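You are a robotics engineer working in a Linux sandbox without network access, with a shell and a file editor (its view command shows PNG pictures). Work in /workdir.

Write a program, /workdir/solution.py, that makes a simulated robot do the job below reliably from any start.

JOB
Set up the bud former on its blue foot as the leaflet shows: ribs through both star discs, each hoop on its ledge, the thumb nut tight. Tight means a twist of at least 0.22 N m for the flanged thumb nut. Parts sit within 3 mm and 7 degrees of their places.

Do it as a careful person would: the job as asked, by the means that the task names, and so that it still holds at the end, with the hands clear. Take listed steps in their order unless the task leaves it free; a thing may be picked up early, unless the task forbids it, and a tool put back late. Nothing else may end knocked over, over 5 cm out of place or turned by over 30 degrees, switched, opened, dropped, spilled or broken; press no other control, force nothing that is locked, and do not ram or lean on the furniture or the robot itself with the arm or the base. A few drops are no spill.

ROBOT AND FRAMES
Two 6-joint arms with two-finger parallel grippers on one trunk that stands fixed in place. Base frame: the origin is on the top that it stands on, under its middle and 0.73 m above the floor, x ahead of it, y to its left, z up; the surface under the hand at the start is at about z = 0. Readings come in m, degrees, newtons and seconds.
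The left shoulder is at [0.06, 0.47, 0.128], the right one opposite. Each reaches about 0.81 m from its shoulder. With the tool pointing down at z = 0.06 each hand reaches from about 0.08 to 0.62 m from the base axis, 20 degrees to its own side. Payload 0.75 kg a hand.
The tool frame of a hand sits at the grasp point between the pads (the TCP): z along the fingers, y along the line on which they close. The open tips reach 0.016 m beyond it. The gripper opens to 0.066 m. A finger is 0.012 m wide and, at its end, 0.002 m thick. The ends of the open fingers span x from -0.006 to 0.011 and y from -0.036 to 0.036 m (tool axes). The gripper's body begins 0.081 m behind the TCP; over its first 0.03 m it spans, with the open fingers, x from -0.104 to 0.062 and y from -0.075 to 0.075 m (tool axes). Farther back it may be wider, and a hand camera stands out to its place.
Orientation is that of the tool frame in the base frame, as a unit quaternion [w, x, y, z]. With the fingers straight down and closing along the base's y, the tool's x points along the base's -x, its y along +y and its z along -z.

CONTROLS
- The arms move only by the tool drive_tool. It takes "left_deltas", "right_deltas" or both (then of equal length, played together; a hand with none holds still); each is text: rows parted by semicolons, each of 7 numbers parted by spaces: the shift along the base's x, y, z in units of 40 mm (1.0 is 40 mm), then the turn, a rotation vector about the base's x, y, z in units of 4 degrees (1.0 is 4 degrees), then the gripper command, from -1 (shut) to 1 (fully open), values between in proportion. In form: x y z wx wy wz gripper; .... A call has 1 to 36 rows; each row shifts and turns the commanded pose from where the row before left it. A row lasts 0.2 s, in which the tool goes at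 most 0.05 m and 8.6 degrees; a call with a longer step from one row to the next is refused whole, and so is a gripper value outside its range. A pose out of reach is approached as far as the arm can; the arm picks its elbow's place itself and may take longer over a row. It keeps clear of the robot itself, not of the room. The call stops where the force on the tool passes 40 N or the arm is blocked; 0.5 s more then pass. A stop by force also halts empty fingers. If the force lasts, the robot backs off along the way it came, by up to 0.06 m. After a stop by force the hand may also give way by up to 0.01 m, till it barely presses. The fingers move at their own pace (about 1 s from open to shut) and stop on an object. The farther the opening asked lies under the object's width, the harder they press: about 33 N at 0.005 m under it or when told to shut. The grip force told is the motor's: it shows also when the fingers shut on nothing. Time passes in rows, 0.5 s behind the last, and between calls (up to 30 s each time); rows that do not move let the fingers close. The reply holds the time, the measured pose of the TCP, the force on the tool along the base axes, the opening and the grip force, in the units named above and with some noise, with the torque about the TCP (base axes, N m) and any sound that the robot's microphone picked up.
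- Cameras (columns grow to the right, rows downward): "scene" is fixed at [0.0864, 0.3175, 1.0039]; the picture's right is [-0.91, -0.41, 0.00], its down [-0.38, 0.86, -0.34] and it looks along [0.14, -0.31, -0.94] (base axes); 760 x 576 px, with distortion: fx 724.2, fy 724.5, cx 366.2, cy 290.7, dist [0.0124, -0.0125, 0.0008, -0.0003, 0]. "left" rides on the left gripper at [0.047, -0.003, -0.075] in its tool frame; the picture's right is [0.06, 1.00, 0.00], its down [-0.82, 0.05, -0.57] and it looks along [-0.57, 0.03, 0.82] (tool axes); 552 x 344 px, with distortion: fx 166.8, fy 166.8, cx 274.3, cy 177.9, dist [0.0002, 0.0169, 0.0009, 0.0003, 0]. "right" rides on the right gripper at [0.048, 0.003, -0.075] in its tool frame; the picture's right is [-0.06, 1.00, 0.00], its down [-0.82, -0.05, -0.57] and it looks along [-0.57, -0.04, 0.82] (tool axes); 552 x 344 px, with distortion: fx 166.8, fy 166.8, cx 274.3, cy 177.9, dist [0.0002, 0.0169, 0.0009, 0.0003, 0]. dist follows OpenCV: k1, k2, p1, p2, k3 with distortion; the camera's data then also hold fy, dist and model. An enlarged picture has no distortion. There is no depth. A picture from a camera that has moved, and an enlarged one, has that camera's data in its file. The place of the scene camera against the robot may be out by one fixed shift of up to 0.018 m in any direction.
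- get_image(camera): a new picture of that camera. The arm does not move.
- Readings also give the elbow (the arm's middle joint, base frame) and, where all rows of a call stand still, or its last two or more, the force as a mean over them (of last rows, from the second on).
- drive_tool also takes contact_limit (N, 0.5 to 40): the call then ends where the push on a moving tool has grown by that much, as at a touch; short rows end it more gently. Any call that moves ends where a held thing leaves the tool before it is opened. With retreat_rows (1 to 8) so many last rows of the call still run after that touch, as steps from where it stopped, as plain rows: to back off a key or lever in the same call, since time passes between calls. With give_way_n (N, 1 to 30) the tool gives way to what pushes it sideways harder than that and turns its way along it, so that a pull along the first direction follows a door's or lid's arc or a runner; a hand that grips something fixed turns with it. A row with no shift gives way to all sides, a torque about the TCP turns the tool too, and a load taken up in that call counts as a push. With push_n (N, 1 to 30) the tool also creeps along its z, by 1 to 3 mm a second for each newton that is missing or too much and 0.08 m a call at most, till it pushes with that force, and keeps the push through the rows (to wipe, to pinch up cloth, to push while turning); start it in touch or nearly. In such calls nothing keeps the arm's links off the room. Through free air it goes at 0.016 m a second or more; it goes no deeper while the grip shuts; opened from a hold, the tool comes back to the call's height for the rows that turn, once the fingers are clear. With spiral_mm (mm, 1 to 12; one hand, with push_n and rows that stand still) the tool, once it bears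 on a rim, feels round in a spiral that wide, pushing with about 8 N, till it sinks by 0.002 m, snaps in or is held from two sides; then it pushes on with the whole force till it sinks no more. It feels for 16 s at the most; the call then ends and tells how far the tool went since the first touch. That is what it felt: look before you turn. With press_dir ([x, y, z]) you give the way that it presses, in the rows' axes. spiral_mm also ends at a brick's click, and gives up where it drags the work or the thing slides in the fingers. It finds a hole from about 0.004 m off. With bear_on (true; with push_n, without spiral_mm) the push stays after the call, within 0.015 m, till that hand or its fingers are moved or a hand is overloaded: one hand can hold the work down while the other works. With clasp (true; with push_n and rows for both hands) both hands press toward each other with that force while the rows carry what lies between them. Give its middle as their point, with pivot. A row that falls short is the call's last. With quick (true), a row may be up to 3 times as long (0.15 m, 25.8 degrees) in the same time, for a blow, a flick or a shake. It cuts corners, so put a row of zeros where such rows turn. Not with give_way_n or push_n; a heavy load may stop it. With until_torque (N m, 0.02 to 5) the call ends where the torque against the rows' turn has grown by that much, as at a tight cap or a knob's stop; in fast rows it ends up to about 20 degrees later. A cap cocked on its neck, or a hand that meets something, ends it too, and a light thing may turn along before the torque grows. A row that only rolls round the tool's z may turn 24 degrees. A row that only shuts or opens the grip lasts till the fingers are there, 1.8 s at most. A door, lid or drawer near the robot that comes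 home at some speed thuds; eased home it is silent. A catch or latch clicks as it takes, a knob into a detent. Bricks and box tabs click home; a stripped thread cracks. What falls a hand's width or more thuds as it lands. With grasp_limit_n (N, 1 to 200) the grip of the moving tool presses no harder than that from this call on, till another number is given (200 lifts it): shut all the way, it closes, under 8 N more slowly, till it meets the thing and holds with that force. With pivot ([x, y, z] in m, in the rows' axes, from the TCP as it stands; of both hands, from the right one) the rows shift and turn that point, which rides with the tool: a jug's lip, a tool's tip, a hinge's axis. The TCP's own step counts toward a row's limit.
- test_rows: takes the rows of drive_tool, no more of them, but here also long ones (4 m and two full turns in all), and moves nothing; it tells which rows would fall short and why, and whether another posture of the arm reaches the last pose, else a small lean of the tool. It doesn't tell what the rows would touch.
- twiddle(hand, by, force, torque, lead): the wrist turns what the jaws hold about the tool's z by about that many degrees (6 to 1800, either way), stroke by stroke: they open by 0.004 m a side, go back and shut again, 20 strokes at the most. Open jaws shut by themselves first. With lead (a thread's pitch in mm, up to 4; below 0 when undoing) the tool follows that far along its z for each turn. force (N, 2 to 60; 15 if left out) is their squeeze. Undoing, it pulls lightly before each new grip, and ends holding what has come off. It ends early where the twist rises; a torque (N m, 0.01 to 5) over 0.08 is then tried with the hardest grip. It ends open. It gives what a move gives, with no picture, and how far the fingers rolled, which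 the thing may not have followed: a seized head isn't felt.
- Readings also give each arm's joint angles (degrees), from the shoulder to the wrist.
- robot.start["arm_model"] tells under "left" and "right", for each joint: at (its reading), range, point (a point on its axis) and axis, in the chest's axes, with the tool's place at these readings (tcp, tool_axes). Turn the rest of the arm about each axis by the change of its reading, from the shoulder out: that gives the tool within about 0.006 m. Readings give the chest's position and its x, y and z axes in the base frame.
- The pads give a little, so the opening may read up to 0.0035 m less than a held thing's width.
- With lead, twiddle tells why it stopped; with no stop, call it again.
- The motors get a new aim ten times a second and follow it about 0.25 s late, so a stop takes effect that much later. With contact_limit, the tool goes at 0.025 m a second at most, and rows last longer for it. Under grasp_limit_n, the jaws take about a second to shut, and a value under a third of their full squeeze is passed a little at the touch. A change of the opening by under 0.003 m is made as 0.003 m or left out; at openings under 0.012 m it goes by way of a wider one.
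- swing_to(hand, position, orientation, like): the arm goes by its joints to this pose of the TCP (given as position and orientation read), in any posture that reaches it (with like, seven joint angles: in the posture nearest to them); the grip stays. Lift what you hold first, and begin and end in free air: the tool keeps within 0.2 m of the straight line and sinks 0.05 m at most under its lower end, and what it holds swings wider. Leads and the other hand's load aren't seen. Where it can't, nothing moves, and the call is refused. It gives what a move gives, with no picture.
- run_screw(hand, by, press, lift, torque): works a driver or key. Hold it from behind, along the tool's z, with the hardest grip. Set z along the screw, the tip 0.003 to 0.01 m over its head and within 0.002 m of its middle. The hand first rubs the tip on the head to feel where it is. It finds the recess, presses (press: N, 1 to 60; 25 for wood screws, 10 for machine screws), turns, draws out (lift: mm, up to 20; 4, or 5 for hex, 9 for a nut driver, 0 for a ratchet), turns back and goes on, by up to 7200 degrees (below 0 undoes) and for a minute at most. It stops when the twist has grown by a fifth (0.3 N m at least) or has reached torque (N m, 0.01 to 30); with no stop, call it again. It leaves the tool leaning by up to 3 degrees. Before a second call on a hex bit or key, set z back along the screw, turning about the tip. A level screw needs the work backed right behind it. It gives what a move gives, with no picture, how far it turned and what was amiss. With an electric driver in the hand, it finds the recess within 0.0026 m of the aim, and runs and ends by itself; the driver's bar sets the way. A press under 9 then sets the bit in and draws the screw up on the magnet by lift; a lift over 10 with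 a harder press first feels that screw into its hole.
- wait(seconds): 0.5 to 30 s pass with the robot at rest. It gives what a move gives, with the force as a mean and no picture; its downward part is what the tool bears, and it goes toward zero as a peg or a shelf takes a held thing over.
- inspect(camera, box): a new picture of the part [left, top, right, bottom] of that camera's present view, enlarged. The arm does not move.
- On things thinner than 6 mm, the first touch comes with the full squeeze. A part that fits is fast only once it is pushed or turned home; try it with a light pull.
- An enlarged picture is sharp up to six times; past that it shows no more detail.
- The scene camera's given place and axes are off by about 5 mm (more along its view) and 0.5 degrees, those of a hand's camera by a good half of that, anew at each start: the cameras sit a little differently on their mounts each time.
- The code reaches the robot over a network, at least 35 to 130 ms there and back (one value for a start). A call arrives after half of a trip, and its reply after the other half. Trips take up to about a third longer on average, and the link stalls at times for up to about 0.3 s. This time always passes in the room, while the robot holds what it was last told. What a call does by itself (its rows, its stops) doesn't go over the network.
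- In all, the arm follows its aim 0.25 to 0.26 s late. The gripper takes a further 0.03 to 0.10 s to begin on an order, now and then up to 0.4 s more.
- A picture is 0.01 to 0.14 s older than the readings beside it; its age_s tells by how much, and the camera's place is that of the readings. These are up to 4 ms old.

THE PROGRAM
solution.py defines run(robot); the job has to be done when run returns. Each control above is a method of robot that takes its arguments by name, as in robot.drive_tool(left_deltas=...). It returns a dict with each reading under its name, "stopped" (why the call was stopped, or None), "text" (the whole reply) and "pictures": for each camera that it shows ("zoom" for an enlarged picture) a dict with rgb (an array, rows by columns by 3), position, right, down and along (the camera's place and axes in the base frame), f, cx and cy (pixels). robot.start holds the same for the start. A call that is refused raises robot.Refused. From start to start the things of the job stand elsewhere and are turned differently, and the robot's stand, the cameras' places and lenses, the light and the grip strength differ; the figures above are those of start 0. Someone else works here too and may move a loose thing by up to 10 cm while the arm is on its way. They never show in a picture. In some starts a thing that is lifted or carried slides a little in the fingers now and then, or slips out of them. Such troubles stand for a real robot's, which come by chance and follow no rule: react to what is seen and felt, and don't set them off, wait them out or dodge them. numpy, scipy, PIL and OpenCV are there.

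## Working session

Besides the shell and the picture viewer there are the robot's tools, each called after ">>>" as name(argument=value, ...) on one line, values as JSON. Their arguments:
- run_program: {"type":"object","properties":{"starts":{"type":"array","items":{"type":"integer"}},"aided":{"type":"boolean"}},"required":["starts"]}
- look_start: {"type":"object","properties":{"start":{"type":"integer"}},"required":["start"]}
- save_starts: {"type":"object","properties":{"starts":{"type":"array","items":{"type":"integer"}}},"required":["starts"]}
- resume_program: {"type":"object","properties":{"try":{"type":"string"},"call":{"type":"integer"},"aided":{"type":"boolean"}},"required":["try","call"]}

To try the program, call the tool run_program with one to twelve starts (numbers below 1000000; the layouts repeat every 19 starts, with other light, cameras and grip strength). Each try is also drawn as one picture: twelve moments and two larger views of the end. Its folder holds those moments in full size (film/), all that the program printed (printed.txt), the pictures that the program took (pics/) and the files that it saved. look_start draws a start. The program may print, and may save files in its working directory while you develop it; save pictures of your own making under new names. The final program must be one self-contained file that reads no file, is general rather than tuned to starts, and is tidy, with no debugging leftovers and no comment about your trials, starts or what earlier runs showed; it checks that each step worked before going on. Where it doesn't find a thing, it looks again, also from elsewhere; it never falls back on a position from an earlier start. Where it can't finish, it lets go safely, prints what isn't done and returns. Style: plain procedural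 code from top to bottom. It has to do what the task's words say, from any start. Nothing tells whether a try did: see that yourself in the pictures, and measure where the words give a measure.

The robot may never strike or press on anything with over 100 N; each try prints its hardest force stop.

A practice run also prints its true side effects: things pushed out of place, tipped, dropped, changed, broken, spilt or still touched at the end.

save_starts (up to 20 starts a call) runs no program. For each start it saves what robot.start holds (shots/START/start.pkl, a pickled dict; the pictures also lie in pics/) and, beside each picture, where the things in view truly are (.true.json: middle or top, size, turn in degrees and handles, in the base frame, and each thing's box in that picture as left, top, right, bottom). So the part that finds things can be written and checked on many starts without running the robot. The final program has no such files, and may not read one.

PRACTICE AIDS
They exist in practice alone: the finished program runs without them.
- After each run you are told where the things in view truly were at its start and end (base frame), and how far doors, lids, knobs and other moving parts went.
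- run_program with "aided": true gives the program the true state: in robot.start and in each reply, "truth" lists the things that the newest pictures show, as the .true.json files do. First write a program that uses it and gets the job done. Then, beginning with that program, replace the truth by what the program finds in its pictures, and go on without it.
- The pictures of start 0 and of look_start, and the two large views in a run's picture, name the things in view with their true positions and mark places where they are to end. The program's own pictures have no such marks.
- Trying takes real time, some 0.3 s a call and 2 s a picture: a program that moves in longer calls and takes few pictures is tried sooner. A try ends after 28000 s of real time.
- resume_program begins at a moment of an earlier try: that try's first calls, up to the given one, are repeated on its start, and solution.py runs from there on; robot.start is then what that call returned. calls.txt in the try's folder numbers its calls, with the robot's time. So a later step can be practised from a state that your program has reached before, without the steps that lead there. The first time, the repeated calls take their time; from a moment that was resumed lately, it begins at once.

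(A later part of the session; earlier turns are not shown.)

View /workdir/v/a.png

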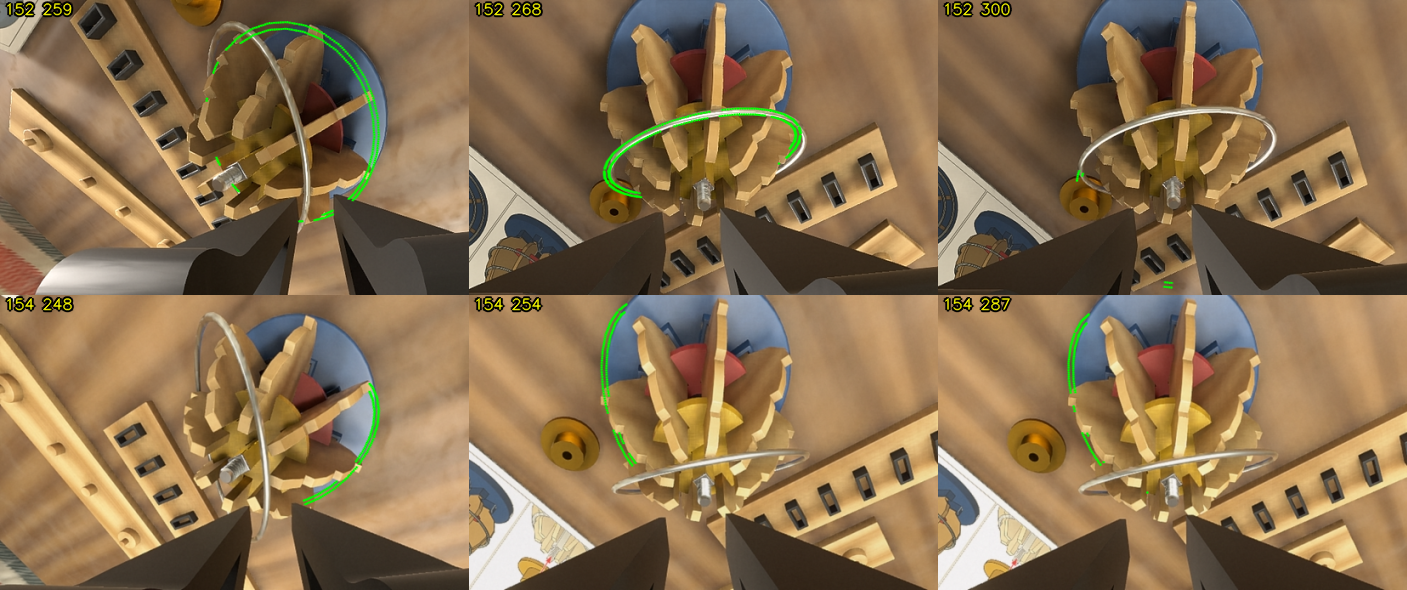

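```bash
cd /workdir && wc -l src/*.py && cat build.sh exp.py
```

```text
  164 src/a_geo.py
  177 src/b_fit.py
  131 src/c_parts.py
  109 src/d_arm.py
  223 src/e_move.py
  118 src/f_look.py
  247 src/g_find.py
  174 src/h_plan.py
  208 src/i_act.py
  282 src/j_set.py
   88 src/k_run.py
  119 src/z_debug.py
 2040 total
#!/bin/bash
# build.sh [exp.py] [state files...]
cd /workdir; cat src/[a-y]_*.py src/z_debug.py ${1:-exp.py} > solution.py; shift
if [ -n "$1" ]; then echo "RESUME = [" >> solution.py; for f in "$@"; do echo "'$(base64 -w0 $f)'," >> solution.py; done; echo "]" >> solution.py; fi
python3 -m py_compile solution.py


_log, TROUBLES = log, [0]


def log(*a):
    _log(*a)
    if a[0] == "PRINT" and "Mishap" in a[1]:
        TROUBLES[0] += 1
        keep("mishap", picture("scene", [things["foot"]["T"][:3, 3] + 80 * Z], 250))
    if a[0] == "PLACE" and "hoop" in a[1]:
        keep("lifted", picture("scene", [things[a[1]]["T"][:3, 3]], 160))
    if a[0] in ("PLAN", "HANDOVER", "TROUBLE", "refoot") and (TROUBLES[0] > 6 or state["readings"]["clock"] > 2300):
        raise RuntimeError("limit")
```

```bash
cd /workdir && cat src/a_geo.py src/b_fit.py src/c_parts.py
```

```text
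from itertools import product

import cv2
import numpy as np
from scipy.optimize import least_squares
from scipy.spatial import ConvexHull
from scipy.spatial.transform import Rotation

# Lengths are in millimetres and angles in degrees. A pose is a 4 x 4 matrix.

X, Y, Z = np.eye(3)
SAME = np.eye(4)


# ---------------------------------------------------------------- poses

def pose(shift=(0, 0, 0), turn=(0, 0, 0)):
    T = np.eye(4)
    T[:3, :3] = cv2.Rodrigues(np.radians(np.array(turn, float)))[0]
    T[:3, 3] = shift
    return T


def spin(angle):
    return pose(turn=(0, 0, angle))


def inv(T):
    return np.linalg.inv(T)


def apply(T, points):
    return np.asarray(points, float) @ T[:3, :3].T + T[:3, 3]


def turn_of(T):
    axis = np.array([T[2, 1] - T[1, 2], T[0, 2] - T[2, 0], T[1, 0] - T[0, 1]]) / 2
    return np.degrees(axis if norm(axis) < 1e-3 and np.trace(T) > 3 else cv2.Rodrigues(T[:3, :3].copy())[0][:, 0])


def dot(a, b):
    return np.einsum("...i,...i->...", a, b)


def norm(v):
    return np.sqrt(dot(v, v))


def unit(v):
    return v / np.maximum(norm(v), 1e-9)[..., None]


def azimuth(v):
    return np.degrees(np.arctan2(v[1], v[0]))


def heading(angle):
    return np.array([np.cos(np.radians(angle)), np.sin(np.radians(angle)), 0.0])


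def wrap(angle, period=360):
    return (angle + period / 2) % period - period / 2


def cheapness(option):
    return option[0]


def tilt_of(T):
    return np.degrees(np.arccos(np.clip(T[2, 2], -1, 1)))


def levelled(T):
    return pose((T[0, 3], T[1, 3], 0), (0, 0, azimuth(T[:3, 0])))


def nudged(T, step):
    """T shifted by step[:3] and turned about its own origin by step[3:], in the outer frame's axes."""
    N = pose(turn=step[3:]) @ T
    N[:3, 3] = T[:3, 3] + step[:3]
    return N


def gap(A, B):
    """The step that nudges pose A onto pose B."""
    return np.r_[B[:3, 3] - A[:3, 3], turn_of(B @ inv(A))]


# ---------------------------------------------------------------- shapes

def prism(outline, z0, z1):
    return np.array([[x, y, z] for z in (z0, z1) for x, y in outline], float)


def block(x0, x1, y0, y1, z0, z1):
    return prism([(x0, y0), (x1, y0), (x1, y1), (x0, y1)], z0, z1)


def circle(radius, sides=48, start=0):
    return [radius * heading(start + 360 * k / sides)[:2] for k in range(sides)]


def rod(radius, z0, z1, sides=32):
    return prism(circle(radius, sides), z0, z1)


def around(pieces, count):
    return [apply(spin(360 * k / count), p) for k in range(count) for p in pieces]


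def shape(pieces, spacing=1.5):
    """A rigid body made of convex pieces: their bounding planes, and points on its edges and on its skin."""
    planes, rows, skin = [], [], []
    for index, corners in enumerate(pieces):
        hull = ConvexHull(corners)
        planes.append(hull.equations[np.unique(hull.equations.round(4) + 0.0, axis=0, return_index=True)[1]])
        for face, neighbours in enumerate(hull.neighbors):
            triangle = corners[hull.simplices[face]]
            count = int(norm(triangle - np.roll(triangle, 1, 0)).max() / (2.5 * spacing)) + 1
            i, j = np.triu_indices(count + 1)
            skin.append(np.stack([i, j - i, count - j], 1) @ triangle / count)
            for k, other in enumerate(neighbours):
                n1, n2 = hull.equations[face, :3], hull.equations[other, :3]
                if other > face and n1 @ n2 < 0.9995:
                    a, b = np.delete(triangle, k, 0)
                    count = max(1, round(norm(b - a) / spacing))
                    rows += [[index, *a + (b - a) * (m + 0.5) / count, *unit(b - a), *n1, *n2] for m in range(count)]
    rows, corners = np.array(rows), np.vstack(pieces)
    for index, p in enumerate(planes):
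        rows = rows[((rows[:, 1:4] @ p[:, :3].T + p[:, 3]).max(1) > 0.02) | (rows[:, 0] == index)]
    skin = np.vstack([corners, *skin])
    skin = skin[np.unique((skin // (2.5 * spacing)).astype(int), axis=0, return_index=True)[1]]
    middle = (corners.min(0) + corners.max(0)) / 2
    return dict(planes=planes, points=rows[:, 1:4], along=rows[:, 4:7], n1=rows[:, 7:10], n2=rows[:, 10:],
                corners=corners, skin=skin, middle=middle, radius=norm(corners - middle).max())


def hidden(points, eye, bodies):
    """Which points one of the (shape, pose) bodies hides from the eye."""
    out, rays, far = np.zeros(len(points), bool), unit(points - eye), norm(points - eye)
    for body, T in bodies:
        middle = apply(T, body["middle"]) - eye
        near = np.flatnonzero(~out & (norm(rays * np.clip(rays @ middle, 0, far)[:, None] - middle) < body["radius"]))
        ends = apply(inv(T), np.vstack([eye, points[near]])).T if len(near) else None
        for planes in body["planes"] if len(near) else ():
            heights = planes[:, :3] @ ends + planes[:, 3:] + 0.1
            start, facing = np.abs(heights[:, :1]), heights[:, 0] > 0
            cross = start / (start + np.maximum(np.sign(heights[:, :1]) * -heights[:, 1:], 1e-9))
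            out[near] |= cross[facing].max(0, initial=0) + 1e-6 < cross[~facing].min(0, initial=1)
    return out


def clearance(bodies, cloud):
    """How near the (shape, pose) bodies come to the table or to a point of the cloud, 40 at the most."""
    least = 40
    for body, T in bodies:
        offset = cloud - apply(T, body["middle"])
        near = apply(inv(T), cloud[dot(offset, offset) < (body["radius"] + least) ** 2])
        least = min(least, apply(T, body["corners"])[:, 2].min())
        for planes in body["planes"] if len(near) else ():
            least = min(least, (planes[:, :3] @ near.T + planes[:, 3:]).max(0).min())
        if least < -2:
            break
    return least


# ---------------------------------------------------------------- fitting shapes to pictures

def slopes_of(image):
    soft = cv2.GaussianBlur(np.sqrt(image.astype(np.float32) + 8) * 16, (0, 0), 0.9)
    return [np.atleast_3d(cv2.Sobel(soft, -1, *order, scale=0.125)) for order in ((1, 0), (0, 1))]


def make_view(picture):
    """A picture with its camera's pose and its colour gradients."""
    T = np.eye(4)
    axes = np.stack([picture["right"], picture["down"], picture["along"]], 1)
    T[:3, :3] = Rotation.from_matrix(axes).as_matrix()
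    T[:3, 3] = np.array(picture["position"]) * 1000
    rgb = np.ascontiguousarray(picture["rgb"])
    return dict(T=T, rgb=rgb, slopes=slopes_of(rgb), f=np.array([picture["f"], picture.get("fy", picture["f"])]),
                centre=np.array([picture["cx"], picture["cy"]]), dist=picture.get("dist"))


def project(view, points):
    p = apply(inv(view["T"]), points)
    xy = p[..., :2] / np.maximum(p[..., 2:], 1e-3)
    if view["dist"] is not None:
        k1, k2, p1, p2, _ = view["dist"]
        xy = np.clip(xy, -3, 3)
        x, y, r2 = xy[..., 0], xy[..., 1], (xy ** 2).sum(-1)
        s = 1 + k1 * r2 + k2 * r2 ** 2
        xy = np.stack([x * s + 2 * p1 * x * y + p2 * (r2 + 2 * x * x), y * s + p1 * (r2 + 2 * y * y) + 2 * p2 * x * y], -1)
    return xy * view["f"] + view["centre"]


def in_frame(view, uv, margin=3):
    size = np.array(view["rgb"].shape[1::-1])
    return ((uv >= margin) & (uv < size - margin)).all(-1)


def sample(image, uv):
    uv = uv.astype(np.float32)
    return cv2.remap(image, uv[..., 0], uv[..., 1], cv2.INTER_LINEAR, borderMode=cv2.BORDER_CONSTANT)


def moments(gx, gy):
    return dot(gx, gx), dot(gx, gy), dot(gy, gy)


def edge_strength(xx, xy, yy, nx, ny, share):
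    """How sharply the colour changes along the normal, less a share of its change across it."""
    along = xx * (nx * nx) + xy * (2 * nx * ny) + yy * (ny * ny)
    return np.maximum(np.sqrt(np.abs(along)) - share * np.sqrt(np.abs(xx + yy - along)), 0)


def seen_edges(view, bodies, others=(), most=900):
    """Points and directions along those edges of the (shape, pose) bodies that the view should show."""
    eye, points, along = view["T"][:3, 3], [], []
    for body, T in bodies:
        ray = unit(apply(inv(T), eye) - body["points"])
        f1, f2 = (ray * body["n1"]).sum(1) > 0, (ray * body["n2"]).sum(1) > 0
        sharp = (body["n1"] * body["n2"]).sum(1) < 0.7
        keep = ((f1 != f2) | (sharp & f1)) & (np.abs((ray * body["along"]).sum(1)) < 0.97)
        points.append(apply(T, body["points"][keep]))
        along.append(body["along"][keep] @ T[:3, :3].T)
    points, along = np.vstack(points), np.vstack(along)
    keep = np.flatnonzero(in_frame(view, project(view, points)))
    keep = np.random.default_rng(0).permutation(keep)[:2 * most]
    keep = keep[~hidden(points[keep], eye, [*bodies, *others])][:most]
    return points[keep], along[keep]


def edge_normals(view, points, along):
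    uv = project(view, points)
    d = unit(project(view, points + 0.2 * along) - uv)
    return uv, np.stack([-d[..., 1], d[..., 0]], -1)


def edge_offsets(view, uv, normal, reach):
    """For each point, how many pixels along its normal the likeliest edge lies, and how plain it is."""
    steps = np.arange(-np.ceil(reach) - 1, np.ceil(reach) + 1.1, 0.5)
    probes = uv[:, None] + normal[:, None] * steps[:, None]
    s = edge_strength(*moments(*[sample(g, probes) for g in view["slopes"]]), normal[:, :1], normal[:, 1:], 0.7)
    left, mid, right = s[:, :-2], s[:, 1:-1], s[:, 2:]
    plain = mid / (mid + 3.0) * ((mid >= left) & (mid > right) & (mid > 0.8))
    best = (plain * np.exp(-0.5 * (steps[1:-1] / (0.7 * reach)) ** 2)).argmax(1)
    k = np.arange(len(uv)), best
    fine = 0.25 * (right[k] - left[k]) / np.maximum(2 * mid[k] - left[k] - right[k], 1e-6)
    return steps[1:-1][best] + np.clip(fine, -0.25, 0.25), plain[k]


def fit(views, parts, T, spread, others=(), reaches=(8, 5, 3, 2), prior=None):
    """Refine the pose T of a group of (shape, pose within the group) parts on the edges in the views.

    spread is the doubt about the prior pose, as six numbers or as a covariance. Returns the pose, the share of
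    the expected edges that the pictures bear out, and the covariance that is left.
    """
    prior = T if prior is None else prior
    spread = np.array(spread, float)
    trust = np.diag(spread ** -2.0) if spread.ndim == 1 else np.linalg.inv(spread)
    info, share = trust, 0.0
    for stage, reach in enumerate(reaches):
        if stage in (0, 2):
            edges = [seen_edges(v, [(b, T @ P) for b, P in parts], [*others, *v.get("fingers", ())]) for v in views]
            edges = [(v, apply(inv(T), p), a @ T[:3, :3]) for v, (p, a) in zip(views, edges) if len(p) >= 8]
        if not edges:
            break
        for _ in range(3):
            rows, offsets, plains = [], [], []
            for view, local, along in edges:
                points = apply(T, local)
                uv, normal = edge_normals(view, points, along @ T[:3, :3].T)
                offset, plain = edge_offsets(view, uv, normal, reach)
                slope = np.stack([((project(view, points + 0.05 * e) - uv) * normal).sum(1) * 20 for e in (X, Y, Z)], 1)
                rows.append(np.hstack([slope, np.radians(np.cross(points - T[:3, 3], slope))]))
                offsets.append(offset)
                plains.append(plain)
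            J, offset, plain = np.vstack(rows), np.concatenate(offsets), np.concatenate(plains)
            step = np.zeros(6)
            for _ in range(4):
                miss = offset - J @ step
                weight = plain / (1 + (miss / (0.35 * reach)) ** 2) ** 2 * min(1, 150 / len(plain))
                info = trust + J.T @ (J * weight[:, None])
                step = np.linalg.solve(info, J.T @ (weight * offset) + trust @ gap(T, prior))
            T = nudged(T, step)
            share = np.mean((plain > 0.25) & (np.abs(miss) < 1.2))
    return T, share, np.linalg.inv(info)


def edge_maps(slopes, blur):
    """Edge strength for each of eight directions in turn, spread over a few pixels."""
    sums = moments(*slopes)
    for k in range(8):
        s = edge_strength(*sums, *heading(22.5 * k)[:2].astype(np.float32), 1.5)
        s = cv2.GaussianBlur(s / (s + 5), (0, 0), blur)
        yield s - cv2.GaussianBlur(s, (0, 0), 4 * blur)


def slide(view, parts, poses, reach, others=(), keep=3, most=300, weight=1):
    """Slide the parts' outline over the picture by up to reach pixels, for each pose; the best few results."""
    if "maps" not in view:
        view["maps"] = [np.int8(125 * m) for m in edge_maps(view["slopes"], 1.5)]
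    reach, found = int(reach), []
    for T in poses:
        points, along = seen_edges(view, [(b, T @ P) for b, P in parts], [*others, *view.get("fingers", ())], most)
        if len(points) < 8:
            continue
        uv, normal = edge_normals(view, points, along)
        kinds = np.round(np.degrees(np.arctan2(normal[:, 1], normal[:, 0])) / 22.5).astype(int) % 8
        score = np.zeros((2 * reach + 1, 2 * reach + 1), np.float32)
        for k, (u, v) in zip(kinds, uv.round().astype(int) - reach):
            patch = view["maps"][k][max(v, 0):v + 2 * reach + 1, max(u, 0):u + 2 * reach + 1]
            score[max(-v, 0):, max(-u, 0):][:len(patch), :patch.shape[1]] += patch
        score = score * np.float32(weight) / len(points)
        depth = np.median(apply(inv(view["T"]), points)[:, 2])
        peaks = np.argwhere((score > 0) & (score == cv2.dilate(score, np.ones((7, 7), np.uint8))))
        for v, u in peaks[np.argsort(-score[tuple(peaks.T)])[:keep]]:
            shift = view["T"][:3, :2] @ ((np.array([u, v]) - reach) / view["f"] * depth)
            found.append((score[v, u], pose(shift) @ T))
    return [T for _, T in sorted(found, key=lambda f: -f[0])[:keep]]


def match(view, parts, poses, reach, spread, others=(), keep=3):
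    """Search round the poses and refine the best few; the one that the picture bears out best."""
    fits = [fit([view], parts, T, spread, others, (6, 4, 3, 2), min(poses, key=lambda P: norm(gap(P, T))))
            for T in slide(view, parts, poses, reach, others, keep=keep)]
    return max(fits, key=lambda f: f[1], default=(poses[0], 0.0, np.diag(np.full(6, 1e4))))


def squared(views, kind, T):
    """A disc or the foot looks the same an eighth of a turn on, but for its square. The one of the two that shows."""
    if "square" not in KINDS[kind]:
        return T
    plain = np.zeros(2)
    for view, k in product(views, (0, 1)):
        points, along = seen_edges(view, [(KINDS[kind]["square"], T @ spin(45 * k))], view["fingers"])
        if len(points) >= 8:
            plain[k] += edge_offsets(view, *edge_normals(view, points, along), 1.5)[1].mean()
    log("square", kind, plain)
    return T @ spin(45 * plain.argmax())


# ---------------------------------------------------------------- the parts of the kit

PLATE_TOP, SOCKET_TOP, SQUARE_TOP, ROD_TOP, RIB_TOP = 16.0, 27.9, 153.7, 172.0, 156.0
RACK_TOP, RACK_PITCH = 12.0, 36.0
RACK_MIDDLE = pose((-33, -3.5 * RACK_PITCH, RACK_TOP))


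def foot_pieces():
    walls = [block(16.8, 49.5, 3.43, 6.3, PLATE_TOP, SOCKET_TOP), block(16.8, 49.5, -6.3, -3.43, PLATE_TOP, SOCKET_TOP),
             block(16.8, 19.68, -3.43, 3.43, PLATE_TOP, SOCKET_TOP), block(46.65, 49.5, -3.43, 3.43, PLATE_TOP, SOCKET_TOP)]
    tip = np.vstack([rod(3.94, SQUARE_TOP, ROD_TOP - 0.9, 24), rod(3.04, SQUARE_TOP, ROD_TOP, 24)])
    return [block(-4.82, 4.82, -4.82, 4.82, PLATE_TOP, SQUARE_TOP), tip, rod(75, 0, PLATE_TOP - 1.5, 72)] + around(walls, 8)


def disc_pieces(radius):
    """Eight teeth round a core with a square hole. The slots lie at whole multiples of 45 degrees."""
    mouth = np.degrees(np.arcsin(3.4 / radius))
    a, b = (19.3, 3.4), apply(spin(45), (19.3, -3.4, 0))[:2]
    tooth = prism([a, *[radius * heading(t)[:2] for t in np.linspace(mouth, 45 - mouth, 6)], b], 0, 8)
    half = np.array([(5.3, 5.3), a, b, 19.3 * heading(45)[:2]])
    return around([prism([*half, *half * (1, -1)], 0, 8)], 4) + around([tooth], 8)


def rib_pieces():
    """x runs outward from the former's axis and z upward from the end of the tab."""
    outlines = [[(46, 0), (46, 14.85)], [(46, 14.85), (62.2, 26.8), (70.85, 42.2), (72, 55.2)],
                [(66.1, 55.2), (66.1, 62.5), (63.55, 76.3), (59, 89.3)],
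                [(53.1, 89.3), (53.1, 95.6), (49.1, 108.6), (43.1, 119.75)], [(37.1, 119.75), (37.1, 125.6), (27.9, 140)]]
    return [np.array([(r, y, z) for r, z in [(20, o[0][1]), *o, (20, o[-1][1])] for y in (-3, 3)], float) for o in outlines]


def rack_pieces():
    """The board and sockets that the ribs come in, with the first rib's frame at the origin."""
    sockets = [block(16.5, 49.4, k * RACK_PITCH - 5.3, k * RACK_PITCH + 5.3, 0, 13.1) for k in range(8)]
    return [block(-2.8, 69, -20, 7 * RACK_PITCH + 20, -RACK_TOP, 0)] + sockets


def hoop_pieces(radius):
    wire = [(radius + r, 0, z) for r, z in circle(1.6, 8)]
    return around([np.vstack([wire, apply(spin(10), wire)])], 36)


def grasp(point, lean, depth, flip=0, side=0):
    """The tool's pose on a part: it closes along the part's y on the point, which lies depth beyond the TCP."""
    return pose(point, (side, 0, 0)) @ pose(turn=(0, 180 - lean, 0)) @ spin(flip) @ pose((-2.5, 0, -depth))


def rests(pieces, tip, angles):
    """Poses of a part that lies on the table, tipped over by a turn and with its middle above the origin."""
    corners = apply(pose(turn=tip), np.vstack(pieces))
    low, high = corners.min(0), corners.max(0)
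    return [spin(a) @ pose(-np.r_[(low + high)[:2] / 2, low[2]], tip) for a in angles]


def sleeve_kind(height):
    ends = [SAME, pose((0, 0, height), (0, 180, 0))]
    pieces = [rod(12, 0, height), rod(7.45, -0.1, height + 0.1)]
    return dict(pieces=pieces, turns=[end @ spin(a) for end in ends for a in range(0, 360, 15)],
                rests={height: [SAME], 12: rests(pieces, (0, 90, 0), range(0, 180, 12))},
                grasps=[(0.0, 24, grasp((0, 0, height - 11), lean, 8)) for lean in range(-100, 101, 10)])


def disc_kind(radius):
    """A disc is wider than the jaws, so they pinch two or three of its teeth by the outer corners."""
    grasps = []
    for teeth, overlap in ((2, 3.2), (3, 4.5)):
        x, y, _ = radius * heading(22.5 * teeth - np.degrees(np.arcsin(3.4 / radius)))
        for lean, flip, low, turn in product(range(-10, 51, 10), (0, 180), (-5, -2, 1.5), (0, 45)) if y < 30 else ():
            G = grasp((0, 0, 0), lean, 16, flip)
            pad = apply(G, np.vstack([np.linspace((a, 0, 16), (b, 0, -29.4), 90) for a, b in ((-2.6, -19.5), (7.6, 16.4))]))
            lift = low - pad[:, 2].min()
            front = pad[np.abs(pad[:, 2] + lift - 4) < 4, 0].max()
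            cost = abs(lean - 20) / 15 + (low + 5) / 2 + 1.5 * (teeth == 2)
            grasps.append((cost, 2 * y, spin(turn + 22.5 * teeth) @ pose((overlap - x - front, 0, lift)) @ G))
    return dict(pieces=disc_pieces(radius), turns=[spin(a) for a in range(0, 360, 90)], grasps=grasps,
                square=shape([block(-5.3, 5.3, -5.3, 5.3, 7.8, 8)], 0.5),
                rests={z + 8: [pose((0, 0, z), (0, 0, a)) for a in range(0, 45, 5)] for z in (24, 0)})


def rib_kind():
    """A rib is held by its faces, or by its edges where it lies flat."""
    points = (28, 126), (33, 113), (41, 100), (49, 84), (55, 68), (57, 44)
    grasps = [(abs(lean + 15) / 40 + abs(z - 70) / 80, 6, grasp((r, 0, z), lean, 8, flip))
              for (r, z), lean, flip in product(points, range(-80, 51, 10), (0, 180))]
    grasps += [(5 + abs(lean) / 20, 51.5, pose((45.75, 0, 49), (side, 0, 0)) @ spin(90) @ grasp((0, 0, 0), lean, 14.7, flip))
               for side, lean, flip in product((90, -90), (-15, 0, 15), (0, 180))]
    return dict(pieces=rib_pieces(), turns=[SAME], grasps=grasps,
                rests={6: [T for side in (90, -90) for T in rests(rib_pieces(), (side, 0, 0), range(0, 360, 5))]})


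def hoop_kind(radius):
    """A hoop is held by its wire, about which its weight may turn it."""
    grasps = [(abs(lean) / 30 + abs(side + 20) / 20 + depth - 7.5, 4, grasp((0, radius, 0), lean, depth, flip, side))
              for lean, flip, side, depth in product(range(-30, 31, 15), (0, 180), (0, -15, -24, -33), (7.5, 10, 15.5))]
    drooped = [apply(pose(radius * Y, a * X) @ pose(-radius * Y), rod(radius + 1.6, -1.6, 1.6)) for a in (0, 30, 60)]
    return dict(pieces=hoop_pieces(radius), turns=[spin(a) for a in range(0, 360, 10)], radius=radius,
                grasps=grasps, rests={z: [pose((0, 0, z))] for z in (30, 2)}, carried=shape([np.vstack(drooped)], 10))


def nut_kind():
    """The nut is held by its knob, or by its flange where it has tipped over."""
    pieces = [rod(27, 0, 3.8), rod(15, 3.8, 20, 12), rod(4.5, -0.1, 20.1)]
    grasps = [(abs(lean) / 8, 29, spin(15) @ grasp((0, 0, 13), lean, 10)) for lean in range(-30, 31, 10)]
    grasps += [(5, 54, grasp((0, 0, 2), lean, 9)) for lean in range(105, 256, 15)]
    return dict(pieces=pieces, turns=[spin(a) for a in range(0, 360, 30)], grasps=grasps,
                rests={4: [spin(a) for a in (0, 10, 20)], 20: rests(pieces, (0, 180, 0), [0]),
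                       22: rests(pieces, (0, 126.5, 0), range(0, 360, 15))})


def make_kinds():
    """For each kind of part: its shape, the turns that map it onto itself, its ways to rest and to be held."""
    kinds = {"short sleeve": sleeve_kind(36), "long sleeve": sleeve_kind(52),
             "wide disc": disc_kind(42), "narrow disc": disc_kind(33), "rib": rib_kind(),
             "large hoop": hoop_kind(69.5), "middle hoop": hoop_kind(56.5), "small hoop": hoop_kind(40.5),
             "nut": nut_kind(), "foot": dict(pieces=foot_pieces(), square=shape(foot_pieces()[:1])),
             "rack": dict(pieces=rack_pieces(), rests={18: [spin(a) @ RACK_MIDDLE for a in range(0, 180, 2)]})}
    for kind in kinds.values():
        kind["body"] = shape(kind["pieces"])
        kind["hull"] = shape([np.vstack(kind["pieces"])], 10) if "grasps" in kind else kind["body"]
        kind.setdefault("carried", kind["hull"])
    return kinds


KINDS = make_kinds()
RIBS = [f"rib {k + 1}" for k in range(8)]
HOOPS = ["large hoop", "middle hoop", "small hoop"]
SEAT_HEIGHTS = {"short sleeve": PLATE_TOP, "wide disc": 52, "long sleeve": 60, "narrow disc": 112, "rib": PLATE_TOP,
                "large hoop": 73, "middle hoop": 107, "small hoop": 137.5, "nut": 163.5}
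LEAFLET = shape([apply(pose(turn=(0, 30.5, 0)), block(0, 1, -212, 212, 0, 300))], 5)
```

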